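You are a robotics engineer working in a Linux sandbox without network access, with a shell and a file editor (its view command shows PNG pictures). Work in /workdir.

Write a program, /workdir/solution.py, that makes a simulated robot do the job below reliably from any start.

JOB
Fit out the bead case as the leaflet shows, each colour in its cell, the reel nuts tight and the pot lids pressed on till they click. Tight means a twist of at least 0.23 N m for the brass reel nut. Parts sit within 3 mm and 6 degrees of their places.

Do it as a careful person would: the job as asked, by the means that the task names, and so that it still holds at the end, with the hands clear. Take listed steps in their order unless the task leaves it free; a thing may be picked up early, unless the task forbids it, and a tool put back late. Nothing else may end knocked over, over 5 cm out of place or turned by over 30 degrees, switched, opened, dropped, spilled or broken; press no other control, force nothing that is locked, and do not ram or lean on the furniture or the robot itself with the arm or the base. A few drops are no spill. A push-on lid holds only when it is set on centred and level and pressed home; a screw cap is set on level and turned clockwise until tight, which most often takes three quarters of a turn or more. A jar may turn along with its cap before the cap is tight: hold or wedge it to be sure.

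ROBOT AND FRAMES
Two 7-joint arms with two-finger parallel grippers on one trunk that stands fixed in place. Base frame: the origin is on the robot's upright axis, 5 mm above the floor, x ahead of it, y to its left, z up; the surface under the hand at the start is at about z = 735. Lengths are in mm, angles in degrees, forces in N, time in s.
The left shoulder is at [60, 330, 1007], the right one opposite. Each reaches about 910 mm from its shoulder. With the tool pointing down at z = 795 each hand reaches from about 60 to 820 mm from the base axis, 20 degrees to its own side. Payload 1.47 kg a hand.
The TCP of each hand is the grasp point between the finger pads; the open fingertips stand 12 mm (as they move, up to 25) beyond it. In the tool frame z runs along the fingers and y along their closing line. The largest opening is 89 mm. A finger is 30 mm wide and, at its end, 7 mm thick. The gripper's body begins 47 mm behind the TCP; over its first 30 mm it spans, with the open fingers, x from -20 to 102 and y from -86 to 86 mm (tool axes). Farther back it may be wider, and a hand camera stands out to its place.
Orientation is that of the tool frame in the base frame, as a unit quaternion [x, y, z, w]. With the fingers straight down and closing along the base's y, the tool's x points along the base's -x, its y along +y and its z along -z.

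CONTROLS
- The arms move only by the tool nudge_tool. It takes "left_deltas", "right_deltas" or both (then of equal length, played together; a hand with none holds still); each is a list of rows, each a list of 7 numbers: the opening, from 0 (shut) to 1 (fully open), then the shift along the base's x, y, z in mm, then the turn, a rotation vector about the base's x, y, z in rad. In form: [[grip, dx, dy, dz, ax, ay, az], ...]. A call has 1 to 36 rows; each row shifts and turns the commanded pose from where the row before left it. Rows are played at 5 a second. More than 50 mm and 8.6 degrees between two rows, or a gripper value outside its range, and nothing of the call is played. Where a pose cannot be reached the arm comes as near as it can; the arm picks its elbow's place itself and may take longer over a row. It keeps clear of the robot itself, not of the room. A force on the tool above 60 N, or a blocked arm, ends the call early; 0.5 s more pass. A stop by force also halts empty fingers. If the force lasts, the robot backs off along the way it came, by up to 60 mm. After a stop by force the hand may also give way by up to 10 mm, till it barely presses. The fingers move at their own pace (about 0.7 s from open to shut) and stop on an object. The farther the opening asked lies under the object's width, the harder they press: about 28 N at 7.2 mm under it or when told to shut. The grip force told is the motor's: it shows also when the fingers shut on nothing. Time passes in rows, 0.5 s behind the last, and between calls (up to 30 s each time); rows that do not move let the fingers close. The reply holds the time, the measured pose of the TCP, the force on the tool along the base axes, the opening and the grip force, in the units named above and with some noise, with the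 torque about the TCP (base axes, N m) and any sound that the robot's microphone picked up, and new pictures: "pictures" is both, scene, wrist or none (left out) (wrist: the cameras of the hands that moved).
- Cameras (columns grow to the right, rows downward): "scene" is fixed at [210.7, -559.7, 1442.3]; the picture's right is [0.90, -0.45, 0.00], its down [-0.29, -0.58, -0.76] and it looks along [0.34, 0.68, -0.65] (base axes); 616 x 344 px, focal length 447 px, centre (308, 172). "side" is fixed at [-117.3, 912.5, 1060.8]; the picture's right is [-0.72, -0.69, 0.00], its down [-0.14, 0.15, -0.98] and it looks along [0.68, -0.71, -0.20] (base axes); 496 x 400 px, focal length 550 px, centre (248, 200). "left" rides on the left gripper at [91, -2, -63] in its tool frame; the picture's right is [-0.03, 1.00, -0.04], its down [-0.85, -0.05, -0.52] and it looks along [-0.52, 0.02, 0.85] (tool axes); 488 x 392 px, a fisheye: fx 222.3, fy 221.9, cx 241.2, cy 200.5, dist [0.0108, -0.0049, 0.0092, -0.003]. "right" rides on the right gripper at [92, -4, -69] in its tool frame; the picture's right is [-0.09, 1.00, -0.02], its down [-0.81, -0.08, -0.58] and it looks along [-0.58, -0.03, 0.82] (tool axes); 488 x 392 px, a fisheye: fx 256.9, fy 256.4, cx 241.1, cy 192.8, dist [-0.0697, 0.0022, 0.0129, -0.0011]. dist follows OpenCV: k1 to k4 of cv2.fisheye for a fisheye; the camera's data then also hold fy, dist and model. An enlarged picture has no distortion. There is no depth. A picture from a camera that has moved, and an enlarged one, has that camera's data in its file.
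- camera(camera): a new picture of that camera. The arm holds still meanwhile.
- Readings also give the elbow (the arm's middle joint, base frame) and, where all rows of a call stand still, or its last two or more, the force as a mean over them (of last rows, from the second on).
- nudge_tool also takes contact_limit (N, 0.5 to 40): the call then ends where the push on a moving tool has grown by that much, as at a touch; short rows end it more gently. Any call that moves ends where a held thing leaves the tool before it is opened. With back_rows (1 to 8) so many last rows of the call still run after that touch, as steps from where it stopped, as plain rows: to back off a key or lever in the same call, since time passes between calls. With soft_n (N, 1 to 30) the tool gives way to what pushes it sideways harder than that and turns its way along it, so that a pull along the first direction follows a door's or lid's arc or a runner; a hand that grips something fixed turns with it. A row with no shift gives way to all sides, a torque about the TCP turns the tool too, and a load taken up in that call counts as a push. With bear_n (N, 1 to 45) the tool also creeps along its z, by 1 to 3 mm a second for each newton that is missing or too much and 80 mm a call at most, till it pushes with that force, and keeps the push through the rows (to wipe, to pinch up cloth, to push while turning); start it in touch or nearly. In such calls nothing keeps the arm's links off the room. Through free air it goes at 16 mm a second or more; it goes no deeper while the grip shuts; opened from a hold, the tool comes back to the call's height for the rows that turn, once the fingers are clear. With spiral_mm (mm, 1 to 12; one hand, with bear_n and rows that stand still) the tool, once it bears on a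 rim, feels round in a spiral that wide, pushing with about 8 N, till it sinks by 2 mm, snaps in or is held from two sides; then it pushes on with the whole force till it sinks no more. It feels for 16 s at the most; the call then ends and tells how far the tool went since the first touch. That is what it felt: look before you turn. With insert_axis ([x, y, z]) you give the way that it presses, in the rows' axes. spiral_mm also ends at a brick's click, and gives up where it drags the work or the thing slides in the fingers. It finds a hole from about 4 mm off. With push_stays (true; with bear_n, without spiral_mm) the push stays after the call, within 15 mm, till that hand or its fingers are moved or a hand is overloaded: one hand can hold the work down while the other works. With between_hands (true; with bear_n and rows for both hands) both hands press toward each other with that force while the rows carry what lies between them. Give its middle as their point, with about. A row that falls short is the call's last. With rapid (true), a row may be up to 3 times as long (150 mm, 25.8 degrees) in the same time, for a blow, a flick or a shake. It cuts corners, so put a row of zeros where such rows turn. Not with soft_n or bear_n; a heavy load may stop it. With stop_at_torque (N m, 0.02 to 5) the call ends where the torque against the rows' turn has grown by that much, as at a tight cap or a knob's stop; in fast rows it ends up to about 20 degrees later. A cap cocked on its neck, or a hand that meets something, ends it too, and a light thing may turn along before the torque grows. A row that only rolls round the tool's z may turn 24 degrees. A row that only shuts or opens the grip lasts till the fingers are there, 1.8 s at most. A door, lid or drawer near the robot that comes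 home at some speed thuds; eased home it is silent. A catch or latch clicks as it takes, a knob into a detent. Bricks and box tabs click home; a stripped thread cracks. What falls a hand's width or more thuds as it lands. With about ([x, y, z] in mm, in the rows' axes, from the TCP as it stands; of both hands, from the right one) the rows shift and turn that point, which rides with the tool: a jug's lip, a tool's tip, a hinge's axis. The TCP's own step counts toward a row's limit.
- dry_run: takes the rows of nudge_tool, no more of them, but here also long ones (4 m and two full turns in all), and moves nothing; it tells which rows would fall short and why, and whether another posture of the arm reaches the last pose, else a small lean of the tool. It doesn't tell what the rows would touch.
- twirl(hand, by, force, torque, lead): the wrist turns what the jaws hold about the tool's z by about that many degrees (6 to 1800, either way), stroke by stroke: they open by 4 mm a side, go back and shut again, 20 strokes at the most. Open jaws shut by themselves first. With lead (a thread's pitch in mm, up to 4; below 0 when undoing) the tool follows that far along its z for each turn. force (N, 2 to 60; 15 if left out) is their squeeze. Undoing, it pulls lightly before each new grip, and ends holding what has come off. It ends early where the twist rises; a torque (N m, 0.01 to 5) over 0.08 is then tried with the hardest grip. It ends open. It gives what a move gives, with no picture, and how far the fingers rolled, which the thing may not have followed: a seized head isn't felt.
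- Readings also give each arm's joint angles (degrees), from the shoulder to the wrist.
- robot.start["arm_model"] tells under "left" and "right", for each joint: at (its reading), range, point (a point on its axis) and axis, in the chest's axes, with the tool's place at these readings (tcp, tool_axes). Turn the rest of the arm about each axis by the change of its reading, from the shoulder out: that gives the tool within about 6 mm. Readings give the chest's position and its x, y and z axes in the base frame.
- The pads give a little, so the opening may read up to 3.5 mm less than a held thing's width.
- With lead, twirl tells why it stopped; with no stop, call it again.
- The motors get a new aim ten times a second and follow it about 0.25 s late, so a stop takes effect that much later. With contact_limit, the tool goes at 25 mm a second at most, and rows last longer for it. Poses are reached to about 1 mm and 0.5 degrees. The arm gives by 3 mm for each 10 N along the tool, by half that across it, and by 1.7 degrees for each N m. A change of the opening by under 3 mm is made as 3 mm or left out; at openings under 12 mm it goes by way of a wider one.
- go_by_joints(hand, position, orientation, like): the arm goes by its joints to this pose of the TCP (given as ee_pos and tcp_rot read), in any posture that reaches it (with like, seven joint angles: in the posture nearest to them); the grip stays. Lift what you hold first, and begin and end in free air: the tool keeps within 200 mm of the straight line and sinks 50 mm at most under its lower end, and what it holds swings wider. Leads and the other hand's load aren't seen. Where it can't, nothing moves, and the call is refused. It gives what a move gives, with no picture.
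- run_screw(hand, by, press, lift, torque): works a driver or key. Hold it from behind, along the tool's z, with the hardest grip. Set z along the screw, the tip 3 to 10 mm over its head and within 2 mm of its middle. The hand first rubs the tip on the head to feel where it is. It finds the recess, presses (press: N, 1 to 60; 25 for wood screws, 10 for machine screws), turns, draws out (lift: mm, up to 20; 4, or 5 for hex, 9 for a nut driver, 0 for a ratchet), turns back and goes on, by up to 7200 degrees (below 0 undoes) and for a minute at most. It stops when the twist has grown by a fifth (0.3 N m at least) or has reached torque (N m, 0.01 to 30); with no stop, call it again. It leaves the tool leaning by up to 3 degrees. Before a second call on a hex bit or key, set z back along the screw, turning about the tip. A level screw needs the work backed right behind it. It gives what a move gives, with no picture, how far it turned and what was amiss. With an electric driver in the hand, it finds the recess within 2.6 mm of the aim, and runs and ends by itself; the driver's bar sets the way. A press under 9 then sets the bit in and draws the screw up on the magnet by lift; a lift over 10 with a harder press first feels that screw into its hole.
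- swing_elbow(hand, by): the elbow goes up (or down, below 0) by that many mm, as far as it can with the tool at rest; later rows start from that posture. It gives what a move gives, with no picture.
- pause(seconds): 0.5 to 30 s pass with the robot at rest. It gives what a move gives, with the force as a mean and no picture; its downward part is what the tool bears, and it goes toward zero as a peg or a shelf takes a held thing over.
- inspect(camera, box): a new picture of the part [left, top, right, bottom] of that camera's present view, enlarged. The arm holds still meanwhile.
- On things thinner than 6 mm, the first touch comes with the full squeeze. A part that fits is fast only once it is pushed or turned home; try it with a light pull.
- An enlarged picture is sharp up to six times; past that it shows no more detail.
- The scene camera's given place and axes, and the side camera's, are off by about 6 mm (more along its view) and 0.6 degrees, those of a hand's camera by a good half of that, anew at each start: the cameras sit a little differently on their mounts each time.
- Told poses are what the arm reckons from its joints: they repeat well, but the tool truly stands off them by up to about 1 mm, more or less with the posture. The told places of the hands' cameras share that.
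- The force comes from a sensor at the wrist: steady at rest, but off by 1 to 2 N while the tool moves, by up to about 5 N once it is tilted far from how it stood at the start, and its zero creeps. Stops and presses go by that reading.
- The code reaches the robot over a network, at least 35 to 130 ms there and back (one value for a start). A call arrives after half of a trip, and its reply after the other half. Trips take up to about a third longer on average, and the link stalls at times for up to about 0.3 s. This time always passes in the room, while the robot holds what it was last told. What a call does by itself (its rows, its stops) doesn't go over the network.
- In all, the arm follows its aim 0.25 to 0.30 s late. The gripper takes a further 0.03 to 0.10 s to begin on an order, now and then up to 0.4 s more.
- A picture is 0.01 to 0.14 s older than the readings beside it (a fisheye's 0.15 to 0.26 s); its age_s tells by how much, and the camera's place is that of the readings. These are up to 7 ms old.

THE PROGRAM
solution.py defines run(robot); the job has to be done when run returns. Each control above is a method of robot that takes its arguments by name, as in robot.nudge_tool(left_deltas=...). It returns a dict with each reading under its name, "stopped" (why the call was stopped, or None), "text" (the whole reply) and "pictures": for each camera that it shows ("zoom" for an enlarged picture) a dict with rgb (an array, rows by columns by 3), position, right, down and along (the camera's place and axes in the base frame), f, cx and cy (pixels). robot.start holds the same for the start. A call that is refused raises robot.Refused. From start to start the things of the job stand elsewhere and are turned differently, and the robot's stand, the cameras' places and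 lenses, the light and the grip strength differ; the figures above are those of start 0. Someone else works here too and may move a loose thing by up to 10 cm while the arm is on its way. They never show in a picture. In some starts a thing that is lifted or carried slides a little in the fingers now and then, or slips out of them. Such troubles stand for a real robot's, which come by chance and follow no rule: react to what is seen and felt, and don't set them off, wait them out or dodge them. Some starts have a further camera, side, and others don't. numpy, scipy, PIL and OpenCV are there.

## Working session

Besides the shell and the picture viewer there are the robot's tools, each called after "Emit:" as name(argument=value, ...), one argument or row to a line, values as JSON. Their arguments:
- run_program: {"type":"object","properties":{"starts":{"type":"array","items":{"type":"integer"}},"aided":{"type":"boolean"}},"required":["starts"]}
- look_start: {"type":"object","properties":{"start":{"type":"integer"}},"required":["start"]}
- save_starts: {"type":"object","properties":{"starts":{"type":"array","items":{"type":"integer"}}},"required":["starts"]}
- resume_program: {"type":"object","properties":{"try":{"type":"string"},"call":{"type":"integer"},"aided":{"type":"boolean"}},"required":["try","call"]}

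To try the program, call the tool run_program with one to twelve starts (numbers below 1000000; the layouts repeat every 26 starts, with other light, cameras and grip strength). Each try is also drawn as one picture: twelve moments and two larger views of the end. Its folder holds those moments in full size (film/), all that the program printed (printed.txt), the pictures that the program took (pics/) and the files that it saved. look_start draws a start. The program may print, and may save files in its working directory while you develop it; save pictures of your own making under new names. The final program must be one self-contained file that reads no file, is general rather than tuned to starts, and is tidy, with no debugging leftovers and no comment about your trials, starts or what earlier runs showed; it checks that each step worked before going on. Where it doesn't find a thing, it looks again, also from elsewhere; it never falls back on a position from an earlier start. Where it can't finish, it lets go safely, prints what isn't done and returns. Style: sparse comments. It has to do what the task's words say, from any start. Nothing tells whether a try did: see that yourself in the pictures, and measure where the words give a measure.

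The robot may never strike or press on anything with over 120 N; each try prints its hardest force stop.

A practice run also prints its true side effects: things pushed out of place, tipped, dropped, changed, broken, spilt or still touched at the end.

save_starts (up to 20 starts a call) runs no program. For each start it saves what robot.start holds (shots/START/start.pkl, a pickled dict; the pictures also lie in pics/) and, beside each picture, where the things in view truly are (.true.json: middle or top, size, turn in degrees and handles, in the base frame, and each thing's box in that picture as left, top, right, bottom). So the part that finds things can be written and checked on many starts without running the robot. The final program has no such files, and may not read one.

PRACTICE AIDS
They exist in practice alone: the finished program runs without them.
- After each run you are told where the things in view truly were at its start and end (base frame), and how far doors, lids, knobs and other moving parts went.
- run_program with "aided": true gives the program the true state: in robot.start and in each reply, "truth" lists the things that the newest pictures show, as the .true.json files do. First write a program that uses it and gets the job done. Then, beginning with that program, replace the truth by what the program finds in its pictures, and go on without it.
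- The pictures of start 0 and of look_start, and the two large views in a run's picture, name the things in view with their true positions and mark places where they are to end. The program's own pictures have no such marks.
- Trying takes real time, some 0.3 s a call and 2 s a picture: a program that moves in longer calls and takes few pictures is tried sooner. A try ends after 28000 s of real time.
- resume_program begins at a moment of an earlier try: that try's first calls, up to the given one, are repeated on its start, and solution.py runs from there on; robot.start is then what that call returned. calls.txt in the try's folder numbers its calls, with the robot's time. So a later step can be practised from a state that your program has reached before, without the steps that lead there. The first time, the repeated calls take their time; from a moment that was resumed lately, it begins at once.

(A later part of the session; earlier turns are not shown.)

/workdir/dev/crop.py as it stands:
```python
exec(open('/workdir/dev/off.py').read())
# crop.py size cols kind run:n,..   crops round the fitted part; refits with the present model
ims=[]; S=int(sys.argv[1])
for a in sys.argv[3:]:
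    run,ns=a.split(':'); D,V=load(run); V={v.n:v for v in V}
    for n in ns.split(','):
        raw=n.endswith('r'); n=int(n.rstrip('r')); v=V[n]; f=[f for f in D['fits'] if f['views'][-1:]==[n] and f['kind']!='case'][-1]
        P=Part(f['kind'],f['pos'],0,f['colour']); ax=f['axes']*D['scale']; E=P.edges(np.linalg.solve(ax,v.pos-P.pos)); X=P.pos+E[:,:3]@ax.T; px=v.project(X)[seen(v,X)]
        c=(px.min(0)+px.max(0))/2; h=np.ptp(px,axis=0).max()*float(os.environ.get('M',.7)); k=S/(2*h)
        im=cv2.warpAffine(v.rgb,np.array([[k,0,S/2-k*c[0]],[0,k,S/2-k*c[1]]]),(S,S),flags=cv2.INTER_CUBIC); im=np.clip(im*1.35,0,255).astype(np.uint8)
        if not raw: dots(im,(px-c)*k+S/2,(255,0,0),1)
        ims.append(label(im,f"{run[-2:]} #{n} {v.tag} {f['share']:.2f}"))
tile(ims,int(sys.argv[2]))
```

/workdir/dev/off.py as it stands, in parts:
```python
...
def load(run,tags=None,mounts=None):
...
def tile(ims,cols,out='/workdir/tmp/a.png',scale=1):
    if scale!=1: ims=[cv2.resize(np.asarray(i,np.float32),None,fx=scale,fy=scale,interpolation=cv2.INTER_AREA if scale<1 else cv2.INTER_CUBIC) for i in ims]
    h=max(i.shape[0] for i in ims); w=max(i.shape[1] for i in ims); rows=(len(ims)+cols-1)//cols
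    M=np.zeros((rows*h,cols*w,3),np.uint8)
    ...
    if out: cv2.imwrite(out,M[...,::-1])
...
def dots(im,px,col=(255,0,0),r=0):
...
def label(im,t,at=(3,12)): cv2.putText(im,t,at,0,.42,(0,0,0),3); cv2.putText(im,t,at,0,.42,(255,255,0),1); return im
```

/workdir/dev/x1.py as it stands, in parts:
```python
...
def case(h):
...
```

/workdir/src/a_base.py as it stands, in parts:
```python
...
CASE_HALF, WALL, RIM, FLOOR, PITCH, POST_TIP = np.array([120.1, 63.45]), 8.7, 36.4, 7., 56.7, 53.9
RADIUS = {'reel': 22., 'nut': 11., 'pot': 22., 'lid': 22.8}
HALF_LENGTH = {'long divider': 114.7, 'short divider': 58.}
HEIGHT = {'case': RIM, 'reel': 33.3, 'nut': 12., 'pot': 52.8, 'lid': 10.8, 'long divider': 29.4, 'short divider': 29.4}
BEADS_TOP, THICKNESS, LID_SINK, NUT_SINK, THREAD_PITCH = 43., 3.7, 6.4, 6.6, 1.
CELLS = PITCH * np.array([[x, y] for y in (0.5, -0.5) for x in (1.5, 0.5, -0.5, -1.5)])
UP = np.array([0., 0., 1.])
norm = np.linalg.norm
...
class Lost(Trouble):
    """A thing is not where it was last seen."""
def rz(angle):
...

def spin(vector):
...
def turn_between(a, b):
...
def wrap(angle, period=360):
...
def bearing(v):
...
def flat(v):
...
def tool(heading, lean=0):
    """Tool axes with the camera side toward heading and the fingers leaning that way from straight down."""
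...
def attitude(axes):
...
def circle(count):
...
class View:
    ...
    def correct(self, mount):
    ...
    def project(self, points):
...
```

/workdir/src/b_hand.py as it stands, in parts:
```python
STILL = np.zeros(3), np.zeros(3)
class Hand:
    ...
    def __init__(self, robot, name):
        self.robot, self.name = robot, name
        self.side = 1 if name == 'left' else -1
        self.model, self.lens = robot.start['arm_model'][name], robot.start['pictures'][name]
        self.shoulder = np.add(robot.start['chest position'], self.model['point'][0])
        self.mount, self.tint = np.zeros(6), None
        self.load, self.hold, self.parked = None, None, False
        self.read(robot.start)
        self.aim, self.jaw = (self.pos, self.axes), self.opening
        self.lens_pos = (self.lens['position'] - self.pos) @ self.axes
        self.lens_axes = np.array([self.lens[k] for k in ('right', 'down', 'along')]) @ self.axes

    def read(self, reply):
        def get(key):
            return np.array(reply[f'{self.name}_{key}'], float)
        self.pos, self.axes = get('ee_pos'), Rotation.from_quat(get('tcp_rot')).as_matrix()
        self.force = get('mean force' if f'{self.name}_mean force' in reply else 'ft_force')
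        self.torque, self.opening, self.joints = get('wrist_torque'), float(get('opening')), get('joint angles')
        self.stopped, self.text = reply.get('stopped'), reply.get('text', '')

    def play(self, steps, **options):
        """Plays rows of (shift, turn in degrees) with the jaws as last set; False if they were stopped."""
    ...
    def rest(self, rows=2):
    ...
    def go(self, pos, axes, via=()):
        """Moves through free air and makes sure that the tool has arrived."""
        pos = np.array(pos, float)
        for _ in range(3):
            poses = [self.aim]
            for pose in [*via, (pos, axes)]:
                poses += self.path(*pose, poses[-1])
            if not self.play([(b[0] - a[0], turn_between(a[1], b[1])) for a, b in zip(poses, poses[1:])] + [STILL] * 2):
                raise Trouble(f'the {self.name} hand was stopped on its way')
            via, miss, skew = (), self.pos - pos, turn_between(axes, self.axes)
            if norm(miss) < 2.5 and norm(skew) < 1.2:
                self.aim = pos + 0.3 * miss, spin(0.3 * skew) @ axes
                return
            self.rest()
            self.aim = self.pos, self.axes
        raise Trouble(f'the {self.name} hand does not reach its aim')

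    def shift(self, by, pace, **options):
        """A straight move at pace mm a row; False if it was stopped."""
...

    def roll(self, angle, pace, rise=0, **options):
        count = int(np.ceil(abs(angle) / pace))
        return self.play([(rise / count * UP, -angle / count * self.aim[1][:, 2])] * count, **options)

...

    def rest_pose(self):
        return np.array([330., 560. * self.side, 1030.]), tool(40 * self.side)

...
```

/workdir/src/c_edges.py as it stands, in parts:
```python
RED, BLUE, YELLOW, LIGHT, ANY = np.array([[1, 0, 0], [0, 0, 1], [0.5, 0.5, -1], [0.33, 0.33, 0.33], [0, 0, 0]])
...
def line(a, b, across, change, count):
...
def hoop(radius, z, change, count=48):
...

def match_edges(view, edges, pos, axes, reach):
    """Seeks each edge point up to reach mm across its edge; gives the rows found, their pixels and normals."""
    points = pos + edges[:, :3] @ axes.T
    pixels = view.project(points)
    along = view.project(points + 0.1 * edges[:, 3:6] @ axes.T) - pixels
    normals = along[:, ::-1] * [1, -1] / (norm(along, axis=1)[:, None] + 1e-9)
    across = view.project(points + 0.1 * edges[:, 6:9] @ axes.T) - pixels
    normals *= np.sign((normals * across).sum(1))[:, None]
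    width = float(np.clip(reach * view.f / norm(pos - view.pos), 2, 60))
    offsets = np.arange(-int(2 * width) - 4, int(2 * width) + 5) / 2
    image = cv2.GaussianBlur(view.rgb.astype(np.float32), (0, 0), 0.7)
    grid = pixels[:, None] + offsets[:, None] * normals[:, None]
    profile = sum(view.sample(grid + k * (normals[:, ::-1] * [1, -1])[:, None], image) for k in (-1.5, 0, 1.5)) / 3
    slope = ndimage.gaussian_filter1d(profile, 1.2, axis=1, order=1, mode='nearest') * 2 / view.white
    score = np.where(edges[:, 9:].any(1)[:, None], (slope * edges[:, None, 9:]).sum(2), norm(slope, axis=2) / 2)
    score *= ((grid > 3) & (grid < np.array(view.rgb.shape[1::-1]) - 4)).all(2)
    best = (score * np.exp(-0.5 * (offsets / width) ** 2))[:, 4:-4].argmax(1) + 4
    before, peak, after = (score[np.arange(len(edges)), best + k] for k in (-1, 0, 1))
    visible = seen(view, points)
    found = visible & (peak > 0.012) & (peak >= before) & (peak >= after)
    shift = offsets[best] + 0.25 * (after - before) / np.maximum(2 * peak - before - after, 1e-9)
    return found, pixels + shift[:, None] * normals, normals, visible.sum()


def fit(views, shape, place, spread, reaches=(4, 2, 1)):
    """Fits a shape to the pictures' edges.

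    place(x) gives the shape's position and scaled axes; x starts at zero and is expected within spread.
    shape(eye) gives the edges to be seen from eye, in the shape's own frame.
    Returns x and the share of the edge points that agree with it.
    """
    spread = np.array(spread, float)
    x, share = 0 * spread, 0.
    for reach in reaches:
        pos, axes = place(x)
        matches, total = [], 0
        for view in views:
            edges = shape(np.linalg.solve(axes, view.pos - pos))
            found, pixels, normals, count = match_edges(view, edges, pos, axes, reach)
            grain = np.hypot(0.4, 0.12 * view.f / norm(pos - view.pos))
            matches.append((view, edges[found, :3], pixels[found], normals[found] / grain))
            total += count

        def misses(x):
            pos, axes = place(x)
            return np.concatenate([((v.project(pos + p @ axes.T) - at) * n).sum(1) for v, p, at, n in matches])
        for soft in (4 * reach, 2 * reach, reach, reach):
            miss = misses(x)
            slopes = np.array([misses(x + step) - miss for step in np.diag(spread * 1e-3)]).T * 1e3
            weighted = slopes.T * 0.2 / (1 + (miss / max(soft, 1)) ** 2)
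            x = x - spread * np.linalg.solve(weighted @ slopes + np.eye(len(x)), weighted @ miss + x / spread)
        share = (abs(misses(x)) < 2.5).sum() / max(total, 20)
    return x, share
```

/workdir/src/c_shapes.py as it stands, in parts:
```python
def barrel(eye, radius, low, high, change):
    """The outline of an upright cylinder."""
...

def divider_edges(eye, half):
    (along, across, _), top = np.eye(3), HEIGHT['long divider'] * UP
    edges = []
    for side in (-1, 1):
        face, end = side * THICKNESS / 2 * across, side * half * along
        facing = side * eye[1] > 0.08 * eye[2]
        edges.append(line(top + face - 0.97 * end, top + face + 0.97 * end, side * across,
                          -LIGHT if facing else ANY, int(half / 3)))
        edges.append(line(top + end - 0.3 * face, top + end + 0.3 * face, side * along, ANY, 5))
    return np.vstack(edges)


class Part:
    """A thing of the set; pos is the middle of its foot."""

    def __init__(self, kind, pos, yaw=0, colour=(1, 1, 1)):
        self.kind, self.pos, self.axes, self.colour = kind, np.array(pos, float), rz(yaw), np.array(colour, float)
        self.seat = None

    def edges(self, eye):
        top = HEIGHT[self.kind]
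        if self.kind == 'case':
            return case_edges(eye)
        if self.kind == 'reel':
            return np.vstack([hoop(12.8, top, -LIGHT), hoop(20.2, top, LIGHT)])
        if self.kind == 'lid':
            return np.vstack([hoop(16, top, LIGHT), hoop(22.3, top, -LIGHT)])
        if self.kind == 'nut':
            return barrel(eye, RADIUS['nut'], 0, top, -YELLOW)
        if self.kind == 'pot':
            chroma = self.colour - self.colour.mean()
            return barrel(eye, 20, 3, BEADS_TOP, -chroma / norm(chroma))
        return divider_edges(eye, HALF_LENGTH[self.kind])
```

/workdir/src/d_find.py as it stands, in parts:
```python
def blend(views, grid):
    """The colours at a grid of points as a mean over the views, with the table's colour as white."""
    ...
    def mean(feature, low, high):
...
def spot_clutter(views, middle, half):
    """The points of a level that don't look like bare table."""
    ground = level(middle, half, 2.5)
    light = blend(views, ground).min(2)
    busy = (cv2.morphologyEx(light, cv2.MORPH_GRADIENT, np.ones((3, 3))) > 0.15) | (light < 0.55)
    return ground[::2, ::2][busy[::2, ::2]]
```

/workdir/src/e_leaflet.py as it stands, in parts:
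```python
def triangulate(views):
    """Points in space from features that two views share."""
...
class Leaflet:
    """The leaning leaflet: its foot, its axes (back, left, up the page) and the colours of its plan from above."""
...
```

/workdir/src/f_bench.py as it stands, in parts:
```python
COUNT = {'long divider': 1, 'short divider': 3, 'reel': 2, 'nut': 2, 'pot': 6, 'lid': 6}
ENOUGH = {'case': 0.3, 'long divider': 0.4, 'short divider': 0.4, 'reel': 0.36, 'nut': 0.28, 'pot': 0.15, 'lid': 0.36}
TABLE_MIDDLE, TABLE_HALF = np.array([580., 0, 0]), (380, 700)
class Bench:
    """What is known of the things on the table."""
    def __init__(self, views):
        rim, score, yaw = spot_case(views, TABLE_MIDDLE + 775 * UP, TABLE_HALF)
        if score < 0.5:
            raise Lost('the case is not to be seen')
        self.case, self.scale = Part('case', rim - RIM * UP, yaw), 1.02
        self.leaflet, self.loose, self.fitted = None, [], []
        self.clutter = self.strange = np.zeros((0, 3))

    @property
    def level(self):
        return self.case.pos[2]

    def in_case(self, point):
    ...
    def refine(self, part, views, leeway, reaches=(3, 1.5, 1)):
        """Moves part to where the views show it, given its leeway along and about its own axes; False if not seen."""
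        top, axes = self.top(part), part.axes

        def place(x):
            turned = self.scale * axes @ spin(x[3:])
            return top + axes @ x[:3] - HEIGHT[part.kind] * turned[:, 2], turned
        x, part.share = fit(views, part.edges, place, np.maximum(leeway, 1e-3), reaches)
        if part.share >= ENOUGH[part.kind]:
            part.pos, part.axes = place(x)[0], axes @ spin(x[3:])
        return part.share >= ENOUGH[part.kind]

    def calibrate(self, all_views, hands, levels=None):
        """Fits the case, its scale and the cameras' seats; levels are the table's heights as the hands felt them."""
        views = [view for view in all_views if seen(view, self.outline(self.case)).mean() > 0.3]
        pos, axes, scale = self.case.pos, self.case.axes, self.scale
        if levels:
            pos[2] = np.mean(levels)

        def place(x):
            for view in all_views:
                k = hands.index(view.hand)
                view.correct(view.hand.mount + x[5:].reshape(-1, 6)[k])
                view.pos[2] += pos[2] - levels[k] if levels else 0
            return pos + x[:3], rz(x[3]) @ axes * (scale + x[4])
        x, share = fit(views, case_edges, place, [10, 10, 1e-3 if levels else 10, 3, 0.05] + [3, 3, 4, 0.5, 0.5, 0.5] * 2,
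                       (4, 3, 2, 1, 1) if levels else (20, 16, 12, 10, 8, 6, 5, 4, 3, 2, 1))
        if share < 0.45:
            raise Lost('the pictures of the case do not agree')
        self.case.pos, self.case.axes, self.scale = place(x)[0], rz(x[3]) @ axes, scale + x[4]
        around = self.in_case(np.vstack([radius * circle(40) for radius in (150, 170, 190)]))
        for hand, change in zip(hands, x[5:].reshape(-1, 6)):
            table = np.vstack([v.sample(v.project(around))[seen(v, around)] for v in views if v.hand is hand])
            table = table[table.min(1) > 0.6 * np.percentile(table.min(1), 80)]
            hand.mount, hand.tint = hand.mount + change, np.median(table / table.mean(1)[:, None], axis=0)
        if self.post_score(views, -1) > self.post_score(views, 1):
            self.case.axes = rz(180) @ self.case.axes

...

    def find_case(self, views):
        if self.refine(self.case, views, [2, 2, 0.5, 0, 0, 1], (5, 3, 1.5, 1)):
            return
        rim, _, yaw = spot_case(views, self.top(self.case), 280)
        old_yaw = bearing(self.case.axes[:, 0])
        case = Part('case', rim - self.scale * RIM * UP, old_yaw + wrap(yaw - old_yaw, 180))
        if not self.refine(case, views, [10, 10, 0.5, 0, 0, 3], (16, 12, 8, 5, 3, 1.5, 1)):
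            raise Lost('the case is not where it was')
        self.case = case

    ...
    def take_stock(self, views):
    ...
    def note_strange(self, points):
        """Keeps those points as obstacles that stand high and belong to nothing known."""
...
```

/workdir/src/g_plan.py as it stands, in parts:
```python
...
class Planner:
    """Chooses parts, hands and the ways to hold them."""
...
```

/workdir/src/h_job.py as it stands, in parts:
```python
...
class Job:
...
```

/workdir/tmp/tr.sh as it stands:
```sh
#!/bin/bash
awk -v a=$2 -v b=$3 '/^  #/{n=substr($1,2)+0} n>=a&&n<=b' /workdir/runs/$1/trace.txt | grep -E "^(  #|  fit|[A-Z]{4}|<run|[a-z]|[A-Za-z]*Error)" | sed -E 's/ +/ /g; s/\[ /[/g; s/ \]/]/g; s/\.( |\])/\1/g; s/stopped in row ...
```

View /workdir/tmp/a.png

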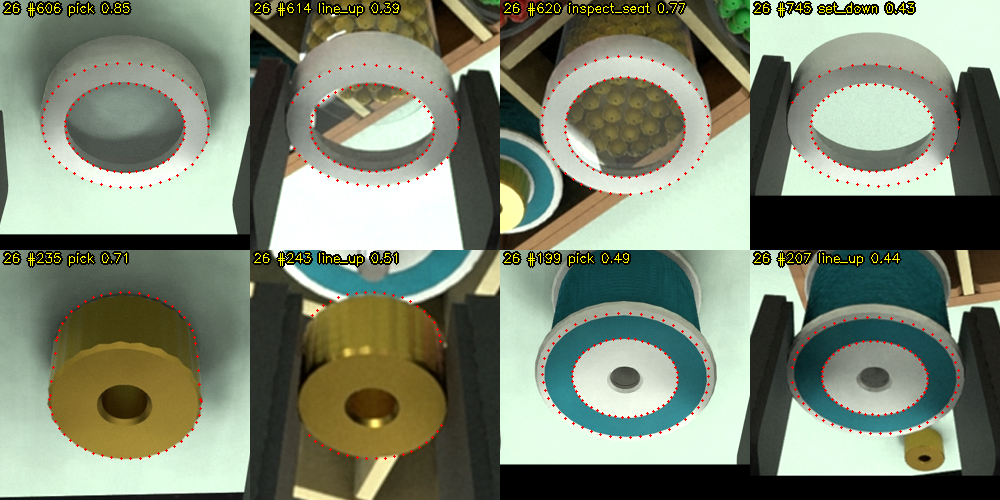

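```bash
cd /workdir; python - <<'P'
import re
s=open('src/c_shapes.py').read()
s=s.replace("hoop(12.8, top, -LIGHT), hoop(20.2, top, LIGHT)","hoop(12.7, top, -LIGHT), hoop(19.5, top, LIGHT)")
s=s.replace("np.vstack([hoop(16, top, LIGHT), hoop(22.3, top, -LIGHT)])","np.vstack([hoop(16.1, top, ANY), barrel(eye, RADIUS['lid'], 0.3, top - 0.7, ANY)])")
s=s.replace("return barrel(eye, RADIUS['nut'], 0, top, -YELLOW)","return np.vstack([hoop(3.9, top, ANY, 20), barrel(eye, RADIUS['nut'], 0.9, top - 0.4, -YELLOW)])")
s=s.replace("barrel(eye, 20, 3, BEADS_TOP","barrel(eye, 20.2, 5.5, BEADS_TOP")
s=s.replace("""        facing = side * eye[1] > 0.08 * eye[2]
        edges.append(line(top + face - 0.97 * end, top + face + 0.97 * end, side * across,
                          -LIGHT if facing else ANY, int(half / 3)))
        edges.append(line(top + end - 0.3 * face, top + end + 0.3 * face, side * along, ANY, 5))
""","""        facing = side * eye[1] > 0.08 * eye[2]
        edges.append(line(top + face - 0.97 * end, top + face + 0.97 * end, side * across,
                          -LIGHT if facing else ANY, int(half / 3)))
        end = end + top * (side * eye[0] < half)
        edges.append(line(end - 0.3 * face, end + 0.3 * face, side * along, ANY, 5))
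""")
open('src/c_shapes.py','w').write(s)
s=open('src/a_base.py').read()
s=s.replace("'reel': 33.3, 'nut': 12., 'pot': 52.8, 'lid': 10.8","'reel': 33.4, 'nut': 12., 'pot': 52.8, 'lid': 10.7").replace("= 43., 3.7","= 42.6, 3.7")
open('src/a_base.py','w').write(s)
P
cat > dev/dims2.py <<'P'
exec(open('/workdir/dev/off.py').read())
from scipy.optimize import least_squares
# dims from pick views (z on the table) 
for run in sys.argv[1:]:
    D,V=load(run); V={v.n:v for v in V}; k=D['scale']; z0=[f for f in D['fits'] if f['who'].startswith('pick')][0]['case'][0][2]
    for kind,n in (('nut',20),('lid',48)):
        F=[f for f in D['fits'] if f['kind']==kind and f['who'].startswith(('pick','grip')) and len(f['views'])==2]
        if not F: continue
        def g(E,q):
            G=E[:,:3].copy(); G[:n,:2]*=q[0]/norm(E[0,:2]); G[:n,2]=q[1]; lo,hi=E[n:,2].min(),E[n:,2].max()
            G[n:,:2]*=q[2]/norm(E[n,:2]); G[n:,2]=q[3]+(E[n:,2]-lo)/(hi-lo)*(q[4]-q[3]); return G
        x=np.r_[{'nut':[3.9,12,11,.9,11.6],'lid':[16.1,10.7,22.8,.3,10]}[kind],np.zeros(2*len(F))]
        for it in range(3):
            M=[]
            for i,f in enumerate(F):
                p=np.r_[f['pos'][:2],z0]
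                for m in f['views']:
                    v=V[m]; E=Part(kind,p).edges((v.pos-p)/k); E2=E.copy(); E2[:,:3]=g(E,x); ok,px,nr,_=match_edges(v,E2,p+np.r_[x[5+2*i:7+2*i],0],np.eye(3)*k,1)
                    M.append((i,p,v,E,ok,px,nr*norm(v.pos-p)/v.f))
            res=lambda x:np.concatenate([((v.project(p+np.r_[x[5+2*i:7+2*i],0]+k*g(E,x))-px)*nr).sum(1)[ok] for i,p,v,E,ok,px,nr in M])
            x=least_squares(res,x,loss='cauchy',f_scale=.15).x
        print(run[-2:],kind,len(F),x[:5],round(np.median(abs(res(x))),2))
P
cat > dev/replay.py <<'P'
exec(open('/workdir/dev/off.py').read())
S={}
for run in sys.argv[1:]:
    D,V=load(run); V={v.n:v for v in V}; b=Bench.__new__(Bench); b.scale=D['scale']
    for f in D['fits']:
        if f['kind']=='case' or f['who'].startswith(('sight','take')): continue
        P=Part(f['kind'],f['p0'],0,f['colour']); P.axes=f['a0']; b.refine(P,[V[n] for n in f['views']],f['leeway'])
        S.setdefault((f['kind'][:5],f['who'].split('<')[0],len(f['views'])),[]).append([P.share,*(P.pos-f['p0'])@f['a0']])
for k in sorted(S): a=np.array(S[k]); print(k,len(a),f'{a[:,0].min():.2f}/{np.median(a[:,0]):.2f}',a[:,1:].mean(0),a[:,1:].std(0))
P
python dev/dims2.py 022_start26 022_start28; python dev/replay.py 022_start26 022_start28
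```

```text
26 nut 3 [ 3.98 11.46 11.03  0.19 10.94] 0.09
26 lid 5 [16.13 10.35 22.9  -0.87  9.51] 0.09
28 nut 2 [ 3.94 12.62 11.01  1.46 11.97] 0.1
28 lid 1 [16.1  11.28 23.    0.46 10.27] 0.04
('lid', 'inspect_seat', 1) 8 0.78/0.85 [-0.88 -0.35 -0.05] [0.36 0.71 0.11]
('lid', 'pick', 1) 12 0.71/0.75 [0.41 0.19 0.12] [0.31 0.3  0.31]
('lid', 'pick', 2) 6 0.70/0.73 [ 0.13  0.19 -0.02] [0.17 0.21 0.47]
('lid', 'see_load', 1) 12 0.53/0.65 [0.12 0.28 0.03] [0.45 0.28 0.01]
('long ', 'inspect_seat', 1) 2 0.83/0.84 [-0.07  0.   -0.42] [0.06 0.04 0.27]
('long ', 'pick', 1) 8 0.71/0.75 [-0.05  0.    0.2 ] [0.29 0.22 0.27]
('long ', 'pick', 2) 4 0.78/0.78 [ 0.01 -0.04  0.29] [0.06 0.08 0.05]
('long ', 'see_load', 1) 10 0.61/0.74 [-0.    0.02  0.  ] [0.   0.28 0.  ]
('nut', 'inspect_seat', 1) 4 0.67/0.71 [-0.01  0.04 -0.47] [0.04 0.04 0.14]
('nut', 'pick', 1) 10 0.76/0.87 [0.18 0.14 0.25] [0.4  0.36 0.35]
('nut', 'pick', 2) 5 0.81/0.84 [0.05 0.14 0.31] [0.24 0.14 0.53]
('nut', 'see_load', 1) 9 0.64/0.79 [-0.2   0.15  0.01] [0.27 0.45 0.01]
('pot', 'inspect_seat', 1) 12 0.17/0.28 [-0.13  0.08 -0.  ] [0.55 0.59 0.  ]
('pot', 'pick', 1) 25 0.00/0.35 [0.55 0.28 0.03] [0.7  0.55 0.25]
('pot', 'pick', 2) 12 0.18/0.31 [0.02 0.08 0.02] [0.16 0.17 0.27]
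('pot', 'see_load', 1) 24 0.17/0.25 [ 0.24  0.13 -0.  ] [0.43 0.33 0.  ]
('reel', 'inspect_seat', 1) 4 0.14/0.90 [ 0.14  0.05 -0.15] [0.48 0.33 0.17]
('reel', 'pick', 1) 12 0.88/0.97 [0.5  0.09 0.26] [0.8  0.28 0.39]
('reel', 'pick', 2) 6 0.92/0.97 [0.14 0.07 0.28] [0.18 0.17 0.43]
('reel', 'see_load', 1) 14 0.34/0.78 [0.23 0.12 0.06] [0.29 0.25 0.03]
('short', 'inspect_seat', 1) 6 0.81/0.93 [ 0.01  0.06 -0.11] [0.21 0.07 0.2 ]
('short', 'pick', 1) 14 0.56/0.74 [-0.59  0.14 -0.15] [0.89 0.47 0.71]
('short', 'pick', 2) 7 0.64/0.71 [-0.28 -0.03 -0.1 ] [0.55 0.05 0.57]
('short', 'see_load', 1) 15 0.48/0.71 [-0.15  0.01  0.  ] [0.72 0.24 0.  ]
```

```bash
cd /workdir; python - <<'P'
s=open('src/c_shapes.py').read()
s=s.replace("barrel(eye, RADIUS['lid'], 0.3, top - 0.7, ANY)","barrel(eye, RADIUS['lid'], 0, top - 0.8, ANY)").replace("hoop(3.9, top, ANY, 20), barrel(eye, RADIUS['nut'], 0.9, top - 0.4, -YELLOW)","hoop(4, top, ANY, 20), barrel(eye, RADIUS['nut'], 0.8, top - 0.55, -YELLOW)")
a=s.index("def divider_edges"); b=s.index("class Part")
s=s[:a]+'''def divider_edges(eye, half):
    """The top's outline; where a face shows as a mere sliver, that face's foot."""
    (along, across, _), height = np.eye(3), HEIGHT['long divider']
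    edges = []
    for side in (-1, 1):
        face, end = side * THICKNESS / 2 * across, side * half * along
        for out, run, count in ((face, 0.97 * end, int(half / 3)), (end, 0.3 * face, 5)):
            slant = (eye - out) @ out / norm(out) / eye[2]
            middle = out + height * UP * (not 0 < slant < 0.12)
            edges.append(line(middle - run, middle + run, out, -LIGHT if out is face and slant >= 0.12 else ANY, count))
    return np.vstack(edges)


'''+s[b:]
open('src/c_shapes.py','w').write(s)
s=open('src/a_base.py').read()
s=s.replace("'lid': 22.8","'lid': 22.9")
open('src/a_base.py','w').write(s)
s=open('src/c_edges.py').read()
s=s.replace("def fit(views, shape, place, spread, reaches=(4, 2, 1)):","def fit(views, shape, place, spread, reaches, roughness=0.12):").replace("np.hypot(0.4, 0.12 * view.f","np.hypot(0.4, roughness * view.f").replace("match_edges(view, edges, pos, axes, reach)\n            grain","match_edges(view, edges, pos, axes, max(reach, 4 * roughness))\n            grain")
open('src/c_edges.py','w').write(s)
s=open('src/f_bench.py').read()
s=s.replace("np.maximum(leeway, 1e-3), reaches)","np.maximum(leeway, 1e-3), reaches, 0.45 if part.kind == 'pot' else 0.12)")
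open('src/f_bench.py','w').write(s)
P
python dev/replay.py 022_start26 022_start28 022_start37| grep -E "pot|long|short"; M=.62 python dev/crop.py 250 4 022_start26:456,464,470,544 022_start28:396,404,412,430
```

```text
('long ', 'inspect_seat', 1) 3 0.76/0.83 [-0.02 -0.01 -0.29] [0.08 0.03 0.29]
('long ', 'pick', 1) 10 0.74/0.83 [-0.01 -0.12  0.1 ] [0.27 0.29 0.13]
('long ', 'pick', 2) 5 0.78/0.84 [-0.01 -0.06  0.3 ] [0.07 0.13 0.13]
('long ', 'see_load', 1) 12 0.61/0.79 [-0.   -0.01  0.  ] [0.   0.24 0.  ]
('pot', 'inspect_seat', 1) 12 0.35/0.46 [-0.11  0.12 -0.  ] [0.57 0.62 0.  ]
('pot', 'pick', 1) 25 0.00/0.59 [0.52 0.26 0.02] [0.7  0.53 0.14]
('pot', 'pick', 2) 12 0.36/0.56 [-0.02  0.08  0.01] [0.07 0.17 0.12]
('pot', 'see_load', 1) 24 0.28/0.42 [ 0.25  0.1  -0.  ] [0.49 0.31 0.  ]
('short', 'inspect_seat', 1) 6 0.81/0.93 [ 0.01  0.06 -0.11] [0.21 0.07 0.2 ]
('short', 'pick', 1) 18 0.60/0.83 [-0.59  0.16  0.07] [0.84 0.55 0.63]
('short', 'pick', 2) 9 0.66/0.80 [-0.42 -0.05  0.04] [0.49 0.12 0.56]
('short', 'see_load', 1) 18 0.68/0.90 [-0.06 -0.07  0.  ] [0.7  0.24 0.  ]Traceback (most recent call last):
  File "/workdir/dev/crop.py", line 7, in <module>
    raw=n.endswith('r'); n=int(n.rstrip('r')); v=V[n]; f=[f for f in D['fits'] if f['views'][-1:]==[n] and f['kind']!='case'][-1]
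                                                 ~^^^
KeyError: 544
```

```bash
cd /workdir; tmp/tr.sh 022_start26 88 91 150; tmp/tr.sh 022_start26 207 213 150; tmp/tr.sh 022_start26 226 231 150;  tmp/tr.sh 022_start26 614 635 130; grep -E "feel<put_in" runs/022_start28/trace.txt | cut -c1-100
```

```text
 #88 t173 L go<line_up [511.6 129.6 814.5] [-87.1 0.3] F [0.1 0.1 -0.1] T 0.0 o 4.0
 #89 t174 L feel [511.9 129.7 809.6] [-87.1 0.3] F [0.1 0.1 0.1] T 0.01 o 4.0 TOUCH5
 #90 t176 L put_in [511.5 129.6 844.6] [-86.6 0.3] F [-0.1 0.1 -0.2] T 0.0 o 4.0
TROUBLE the long divider does not go in
 #91 t181 L go<travel<set_down [393.4 269.2 885.2] [0.2 0.5] F [0.2 0.1 0.1] T 0.01 o 4.0
 fit see_load<set_down long divider [92] share 0.62 d [0 0.11 0] [0 0 0.35] at [419.66 270.04 845.03] ERR [-0.38 0.99 0.03]
 #208 t383 L go<line_up [480 186.7 838.5] [-11.7 0.4] F [0.3 0.1 0] T 0.01 o 42.8
 #209 t386 L feel [480.2 186.5 817.3] [-11.7 0.5] F [0.3 0 0] T 0.01 o 42.8 TOUCH13
 #210 t387 L rest<jaws<let_go [480.2 186.5 817.3] [-11.7 0.5] F [0 -0.1 0] T 0.01 o 49.3
 #211 t389 L let_go [480 186.7 852.7] [-11.7 0.5] F [0.2 -0.1 -0.1] T 0.01 o 49.3
 #212 t390 L go<inspect_seat [480 187.8 844.8] [-11.7 -0.2] F [0.1 0 -0.1] T 0.0 o 70.1
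 fit find_case<inspect_seat case [213] share 0.97 d [-0.04 -0.06 0.11] [0 0 -0.02] at [512.95 104.39 734.63] ERR [0.95 0.39 -0.37]
 fit inspect_seat reel [213] share 0.46 d [0.81 0.37 -0.36] [0 0 0] at [479.56 188.27 741.25] ERR [0.56 0.27 -0.75]
STEP reel in front cell 4 213
 #226 t410 L go<line_up [536.4 190.3 838.6] [-11.8 0] F [0.2 0 -0.2] T 0.01 o 43.7
 #227 t415 L feel [536.8 189.8 799.1] [-11.9 0] F [0 0 0] T 0.0 o 43.7
 #228 t416 L rest<jaws<let_go [536.8 189.8 799.1] [-11.9 0] F [0.1 0 0.3] T 0.0 o 48.7
 #229 t418 L let_go [537 190.3 834.1] [-11.9 0] F [0.2 0.1 0] T 0.0 o 48.7
 #230 t419 L go<inspect_seat [535.9 190.7 845.5] [-11.9 0] F [-0.1 -0.2 0] T 0.0 o 70.1
 fit find_case<inspect_seat case [231] share 0.70 d [0.12 -0.15 0.03] [0 0 0.03] at [513.15 104.56 734.65] ERR [1.15 0.56 -0.35]
 fit inspect_seat reel [231] share 0.57 d [-0.31 0.43 -1.67] [0 0 0] at [536.19 190.5 739.96] ERR [-0.81 1.5 -2.04]
STEP nut in back cell 4 231
 #615 t1034 L go<line_up [480.7 131.7 823.5] [-41 0.3] F [0.3 -0.3 0.3] T 0.0 o 45.3
 #616 t1035 L feel [480.7 131.4 816.8] [-41 0.1] F [0.2 -0.3 0.5] T 0.0 o 45.3 TOUCH5
 #617 t1036 L rest<jaws<let_go [480.8 131.3 817] [-41 0.3] F [0.1 -0.3 0.3] T 0.0 o 51.5
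 #618 t1038 L let_go [480.5 131.8 852.4] [-41 0.3] F [0 -0.4 0] T 0.0 o 51.5
 #619 t1039 L go<inspect_seat [480.5 132.4 869.3] [-41 0.3] F [0.1 -0.4 0.1] T 0.0 o 70.4
 fit find_case<inspect_seat case [620] share 0.72 d [-0.23 0.06 -0.18] [0 0 0.04] at [510.78 106.07 734.5] ERR [0.78 0.07 -0.5]
 fit inspect_seat lid [620] share 0.77 d [-0.73 -0.29 -0.09] [0 0 0] at [480.95 131.59 787.67] ERR [0.95 0.59 -0.33]
 #621 t1041 L go<press_on [481.2 131.6 829] [-41 0.1] F [0.1 -0.4 0.4] T 0.0 o 0.0
 #622 t1044 L feel<press_on [481.3 131.3 823.5] [-41 0] F [0.1 -0.3 0.8] T 0.0 o 0.0 TOUCH8
 #623 t1044 L rest<press<press_on [481.3 131.3 823.5] [-41 0] F [0 -0.3 0.6] T 0.0 o 0.0
 #624 t1045 L press<press_on [481.2 131.2 823.3] [-41 0.3] F [0.1 0.2 5.1] T 0.0 o 0.0
 #625 t1046 L press<press_on [481 131.5 823.1] [-41 0.5] F [0.3 -0.8 9.8] T 0.0 o 0.0
 #626 t1047 L press<press_on [480.9 131.4 823] [-41 0.6] F [-0.3 0 16.6] T 0.0 o 0.0
 #627 t1048 L press<press_on [481 131.4 822.9] [-41 0.8] F [-0.8 0.2 21.5] T 0.0 o 0.0
 #628 t1048 L press<press_on [481 131.3 822.8] [-41 1] F [-1.2 1 26.7] T 0.0 o 0.0
 #629 t1049 L press<press_on [481 131.4 822.6] [-41.1 1.2] F [-2.6 0.6 33] T 0.0 o 0.0
 #630 t1050 L press<press_on [480.9 131.3 822.3] [-41 1.6] F [-3.3 1.6 37.8] T 0.0 o 0.0
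 #631 t1051 L press<press_on [480.4 131.6 821.7] [-41 1.4] F [-1.7 0.9 41.3] T 0.0 o 0.0 heard: snap
 #632 t1052 L press<press_on [480.8 131.7 822.3] [-41 0.5] F [1.5 -0.8 4.9] T 0.0 o 0.0
 #633 t1053 L press_on [479.5 132.3 848.8] [-41 0] F [0.2 -0.5 0.4] T 0.0 o 0.0
 #634 t1055 L go<inspect_seat [481 132.2 867.9] [-41.1 0] F [0 -0.4 0.2] T 0.0 o 70.1
 fit find_case<inspect_seat case [635] share 0.70 d [0.32 -0.09 -0.19] [0 0 -0.01] at [510.85 106.39 734.31] ERR [0.85 0.39 -0.69]
 fit inspect_seat lid [635] share 0.75 d [-0.16 1.07 -0.16] [0 0 0] at [479.63 132.39 787.4] ERR [1.63 0.39 0.4]
STEP lid in back cell 2 635
  #89 t176 L feel<put_in<do_step [504.   54.7 824. ] [-80.6  -0.2] F [-0.5 -0.2 -0.4] T 0.01 o 4.1 q
  #111 t217 L feel<put_in<do_step [504.4  55.5 795.7] [-80.8   0. ] F [-0.3 -0.2 -0.3] T 0.02 o 4.1 
  #131 t255 R feel<put_in<do_step [470.4  85.  795.2] [ 8.8 -0. ] F [0.  0.3 0.2] T 0.01 o 4.1 q [ 2
  #149 t286 R feel<put_in<do_step [479.   25.3 795.4] [ 8.9 -0.1] F [0.5 0.8 0. ] T 0.03 o 4.1 q [ 1
  #167 t318 R feel<put_in<do_step [488.6 -34.3 795.5] [ 8.8 -0.1] F [0.2 0.7 0.2] T 0.0 o 4.1 q [  1
  #185 t346 R feel<put_in<do_step [551.2 -54.4 849. ] [24. -0.] F [0.  0.3 1.1] T -0.01 o 46.3 q [ -
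  #207 t385 R feel<put_in<do_step [550.7 -54.9 812.6] [23.7 -0.3] F [ 0.3  0.6 -0.2] T -0.01 o 46.3 
  #225 t411 R feel<put_in<do_step [492.2 -65.4 848.5] [99.  10.3] F [-0.1 -0.1  0.4] T -0.01 o 46.1 
  #247 t450 R feel<put_in<do_step [492.6 -65.  832.4] [39.2  0. ] F [-0.1  0.5  1.1] T 0.01 o 46.1 q
  #408 t724 L feel<put_in<do_step [558.4   4.4 814. ] [-52.   -0.1] F [ 0.   0.5 -1. ] T 0.03 o 45.6
  #426 t755 L feel<put_in<do_step [565.2  62.8 813.7] [-66.7   0.1] F [ 0.1  0.5 -1.1] T 0.04 o 46.1
  #444 t784 L feel<put_in<do_step [573.1 122.9 813.9] [-51.6   0.3] F [-0.2  0.3 -1.1] T 0.05 o 46.1
  #462 t811 L feel<put_in<do_step [499.1  10.1 812.9] [-52.1  -0.1] F [-0.1  0.6 -1.3] T 0.04 o 46.3
  #480 t840 L feel<put_in<do_step [506.8  70.3 814.3] [-51.8  -0.3] F [ 0.   0.3 -1.2] T 0.04 o 46.3
  #498 t868 L feel<put_in<do_step [512.2 130.2 814.4] [-51.8   9.9] F [ 0.   0.2 -1.5] T 0.05 o 46.1
```

```bash
cd /workdir; cat > tmp/y.py <<'P'
exec(open('/workdir/dev/off.py').read())
for run in sys.argv[1:]:
    D,V=load(run); V={v.n:v for v in V}; b=Bench.__new__(Bench); b.scale=D['scale']; print(run,D['mounts'])
    o={}
    for f in D['fits']:
        if f['who'].startswith('see_load') and f['kind']!='pot':
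            v=V[f['views'][0]]; r=[]
            for m in (v.hand.mount,np.zeros(6)):
                v.correct(m)
                P=Part(f['kind'],f['pos'],0,f['colour']); P.axes=f['axes']; b.refine(P,[v],[3,3,.1,0,0,1*(f['kind'] in HALF_LENGTH)],(4,3,2,1,1)); r.append(((P.pos-v.tool[0])@v.tool[1])[1])
            if f['kind'] in HALF_LENGTH: r.append(wrap(bearing(f['axes'][:,0])-attitude(v.tool[1])[0],180))
            o.setdefault((v.hand.name,f['kind']),[]).append(r)
    for k in sorted(o): print('  ',k,np.array(o[k]).T[0],np.array(o[k]).mean(0)[1:])
P
python tmp/y.py 022_start26 022_start28
```

```text
022_start26 {'left': array([-3.21, -4.44,  2.94, -0.03,  0.08, -0.23]), 'right': array([ 1.02,  0.04, -1.46,  0.3 ,  0.21,  0.03])}
   ('left', 'lid') [-0.51 -0.36 -0.65 -0.56 -0.39 -0.77 -0.51 -0.72 -0.74 -0.47] [-0.54]
   ('left', 'long divider') [-0.26 -0.25 -0.33 -0.36 -0.21] [-0.88  0.23]
   ('left', 'nut') [-0.62 -0.38 -0.76 -0.73 -0.57] [-0.88]
   ('left', 'reel') [-0.49 -0.18 -0.63 -0.52] [-0.46]
   ('right', 'short divider') [-0.32 -0.06 -0.26 -0.17 -0.17 -0.04  0.15 -0.17 -0.06] [-1.63  0.16]
022_start28 {'left': array([ 0.39, -0.87, -5.75, -0.13,  0.05,  0.11]), 'right': array([ 0.79,  3.07, -0.33, -0.22,  0.18, -0.22])}
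   ('left', 'long divider') [-0.17  0.29  0.42  0.37  0.17] [-0.23 -0.15]
   ('right', 'lid') [-0.03  0.  ] [0.]
   ('right', 'nut') [-0.15 -0.24 -0.01 -0.43] [-0.35]
   ('right', 'reel') [-0.31 -0.47 -0.14 -0.02 -0.09  0.08 -0.55  0.21 -0.14 -0.14] [-1.57]
   ('right', 'short divider') [0.54 0.27 0.24 0.53 0.21 0.27] [-0.96  0.01]
```

```bash
cd /workdir; cat > tmp/p.py <<'P'
exec(open('/workdir/dev/off.py').read())
ims=[];S=220
for run,ns in (('022_start26',(205,207,241,243,361)),('022_start28',(181,183,261,263,337))):
    D,V=load(run); V={v.n:v for v in V}
    for n in ns:
        v=V[n]; f=[f for f in D['fits'] if f['views'][-1:]==[n] and f['kind']=='case'][-1]; k=D['scale']
        T=min([f['pos']+k*f['axes']@[*c,POST_TIP] for c in CELLS[::4]],key=lambda p:norm(flat(p-v.tool[0])))
        px=v.project(T+2.8*circle(12)); c=v.project(T-5*UP); h=16*v.f/norm(v.pos-T); q=S/(2*h)
        im=cv2.warpAffine(v.rgb,np.array([[q,0,S/2-q*c[0]],[0,q,S/2-q*c[1]]]),(S,S),flags=cv2.INTER_CUBIC); dots(im,(px-c)*q+S/2,(255,0,0),1); ims.append(label(im,str(n)))
tile(ims,5)
P
python tmp/p.py
```

```text
(no output)
```

View /workdir/tmp/a.png

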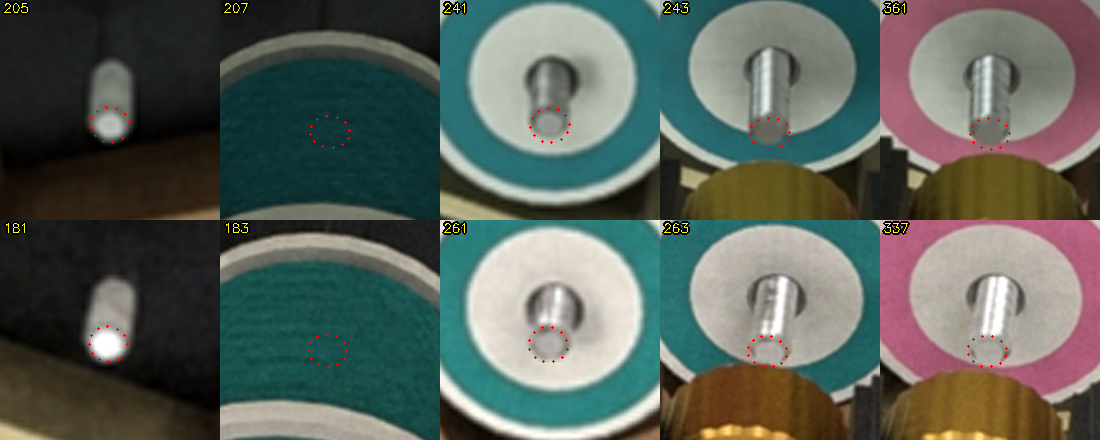

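```bash
cd /workdir; python - <<'P'
s=open('src/b_hand.py').read()
s=s.replace("""        self.load, self.hold, self.parked = None, None, False
""","""        self.load, self.hold, self.parked = None, None, False
        self.tare, self.snapped = np.zeros(6), False
""")
s=s.replace("""        self.force = get('mean force' if f'{self.name}_mean force' in reply else 'ft_force')
        self.torque, self.opening, self.joints = get('wrist_torque'), float(get('opening')), get('joint angles')
        self.stopped, self.text = reply.get('stopped'), reply.get('text', '')
""","""        self.force = get('mean force' if f'{self.name}_mean force' in reply else 'ft_force') - self.tare[:3]
        self.torque, self.opening, self.joints = get('wrist_torque') - self.tare[3:], float(get('opening')), get('joint angles')
        self.stopped = reply.get('stopped') or ''
        self.snapped |= any('heard' in line and 'snap' in line for line in reply.get('text', '').splitlines())
        if self.load and ('left the tool' in self.stopped or self.opening < self.load_width - 2.5):
            part, self.load, self.aim = self.load, None, (self.pos, self.axes)
            raise Lost(f'the {part.kind} has slipped out of the fingers')
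""")
s=s.replace("self.load, self.hold, self.parked = None, None, False","self.load, self.load_width, self.hold, self.parked = None, 0, None, False")
s=s.replace("""                self.aim = pos + 0.3 * miss, spin(0.3 * skew) @ axes
                return
""","""                self.aim = pos + 0.3 * miss, spin(0.3 * skew) @ axes
                self.tare, self.force, self.torque = self.tare + [*self.force, *self.torque], 0 * UP, 0 * UP
                return
""")
a=s.index("    def roll("); b=s.index("    def rest_pose")
s=s[:a]+'''    def ease(self, pos, axes):
        """Sinks the last bit to a pose in small steps, steering out what the joints' friction leaves of an error."""
        for count in range(7):
            miss, skew = pos - self.pos, turn_between(self.axes, axes)
            if count > 1 and norm(miss[:2]) < 0.25 and abs(skew[2]) < 0.2 and norm(skew) < 0.5:
                break
            self.play([(0.8 * flat(miss) + np.clip(miss[2] / 3, -2, 0) * UP, 0.6 * skew)])

    def lower(self, z, force):
        """Sinks to the height z, giving way sideways; False if that force doesn't get the tool there."""
        for _ in range(25):
            if self.pos[2] < z + 0.6 or self.force[2] > force:
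                break
            if self.stopped or self.force[2] > 1.2:
                self.play([(np.clip(0.2 * flat(self.force), -0.7, 0.7) - 4 * self.give(), STILL[1])])
            else:
                self.shift((z - self.pos[2]) * UP, 2, contact_limit=2.5)
        return self.pos[2] < z + 0.6

    def roll(self, angle, pace, rise=0, **options):
        count = int(abs(angle) / pace) + 1
        return self.play([(rise / count * UP, -angle / count * self.aim[1][:, 2])] * count, **options)

    def bear(self, force):
        """From a touch, presses straight down till the force is reached or something snaps home."""
        give, start, loaded, snapped = self.give(), self.pos, 0, self.snapped
        self.rest()
        while self.force[2] < force and start[2] - self.pos[2] < 20 and loaded < 2 * force + 30 and self.snapped == snapped:
            step = float(np.clip(force + 1 - self.force[2], 2, 6))
            sideways = np.clip(flat(0.7 * (start - self.pos) + 0.2 * self.force), -1, 1)
            if not self.play([(sideways - step * give, STILL[1])]):
                break
            loaded += step

    def let_up(self):
        for _ in range(3):
            if self.force[2] > 1:
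                self.play([(self.force[2] / 2 * self.give(), STILL[1])] * 2)

'''+s[b:]
open('src/b_hand.py','w').write(s)

s=open('src/f_bench.py').read()
s=s.replace("""        self.clutter = self.strange = np.zeros((0, 3))

    @property
    def level(self):
        return self.case.pos[2]
""","""        self.level, self.clutter, self.strange = self.case.pos[2], np.zeros((0, 3)), np.zeros((0, 3))
""")
s=s.replace("""rz(x[3]) @ axes, scale + x[4]
""","""rz(x[3]) @ axes, scale + x[4]
        self.level = self.case.pos[2]
""")
s=s.replace("""    def find_case(self, views):
""","""    def find_case(self, views):
        self.case.pos[2] = self.level
""")
s=s.replace("'reel': 0.36, 'nut': 0.28, 'pot': 0.15, 'lid': 0.36","'reel': 0.33, 'nut': 0.36, 'pot': 0.22, 'lid': 0.4")
open('src/f_bench.py','w').write(s)

s=open('src/d_find.py').read()
s=s.replace("""    light = blend(views, ground).min(2)
    busy = (cv2.morphologyEx(light, cv2.MORPH_GRADIENT, np.ones((3, 3))) > 0.15) | (light < 0.55)
""","""    image = blend(views, ground)
    light, tinge = image.min(2), np.ptp(cv2.blur(image, (5, 5)), axis=2)
    busy = (cv2.morphologyEx(light, cv2.MORPH_GRADIENT, np.ones((3, 3))) > 0.15) | (light < 0.55) | (tinge > 0.05)
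""")
open('src/d_find.py','w').write(s)
P
cat > dev/t4.py <<'P'
exec(open('/workdir/dev/off.py').read())
class R: pass
def bearings(s):
    D,V=load(f'021_start{s}',['survey','case']); r=R(); r.start=D['start']
    job=Job(r); H={h.name:h for h in job.hands}
    for v in V: v.hand=H[v.hand.name]
    O=[v for v in V if v.tag=='survey']; b=Bench(O); b.calibrate(V,job.hands); P=triangulate(O); b.leaflet=Leaflet(O,P,b.level)
    b.calibrate(V,job.hands,[b.level]*2); job.bench=b; job.planner=Planner(b,job.hands); return job,O,P,D
ims=[]
for s in map(int,sys.argv[1:]):
    job,O,P,D=bearings(s); b=job.bench; b.take_stock(O); b.note_strange(P)
    print(s,len(b.loose),{k:round(min([p.share for p in b.loose if p.kind==k],default=0),2) for k in COUNT}.values())
    G=level(TABLE_MIDDLE+b.level*UP,TABLE_HALF,2.5); im=np.clip(blend(O,G)*200,0,255).astype(np.uint8)
    dots(im,((b.clutter-G[0,0])[:,1::-1]/2.5),(255,0,0)); dots(im,((b.strange-G[0,0])[:,1::-1]/2.5),(0,0,255),2)
    for p in b.loose: dots(im,(p.pos-G[0,0])[1::-1]/2.5,(0,255,0),3)
    ims.append(label(im[::-1,::-1].copy(),str(s)))
if ims: tile(ims,3,scale=.72)
P
python dev/t4.py 26 53 28 55 30 31 32 33 34 35 36 37 | sed 's/np.float64//g;s/dict_values//'
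```

```text
26 20 ([(0.79), (0.67), (0.84), (0.48), (0.27), (0.65)])
53 20 ([(0.88), (0.7), (0.9), (0.52), (0.3), (0.68)])
28 20 ([(0.73), (0.58), (0.86), (0.44), (0.28), (0.62)])
55 20 ([(0.69), (0.76), (0.68), (0.42), (0.25), (0.55)])
30 20 ([(0.41), (0.66), (0.88), (0.54), (0.33), (0.68)])
31 20 ([(0.85), (0.66), (0.82), (0.44), (0.32), (0.55)])
32 19 ([(0.74), (0.58), (0.67), (0.4), (0.24), (0.65)])
33 20 ([(0.81), (0.72), (0.83), (0.43), (0.3), (0.58)])
34 20 ([(0.82), (0.66), (0.77), (0.44), (0.38), (0.6)])
35 20 ([(0.79), (0.72), (0.74), (0.46), (0.34), (0.61)])
36 19 ([(0.8), (0.62), (0.83), (0.53), (0.31), (0.69)])
37 20 ([(0.81), (0.66), (0.89), (0.46), (0.28), (0.63)])
```

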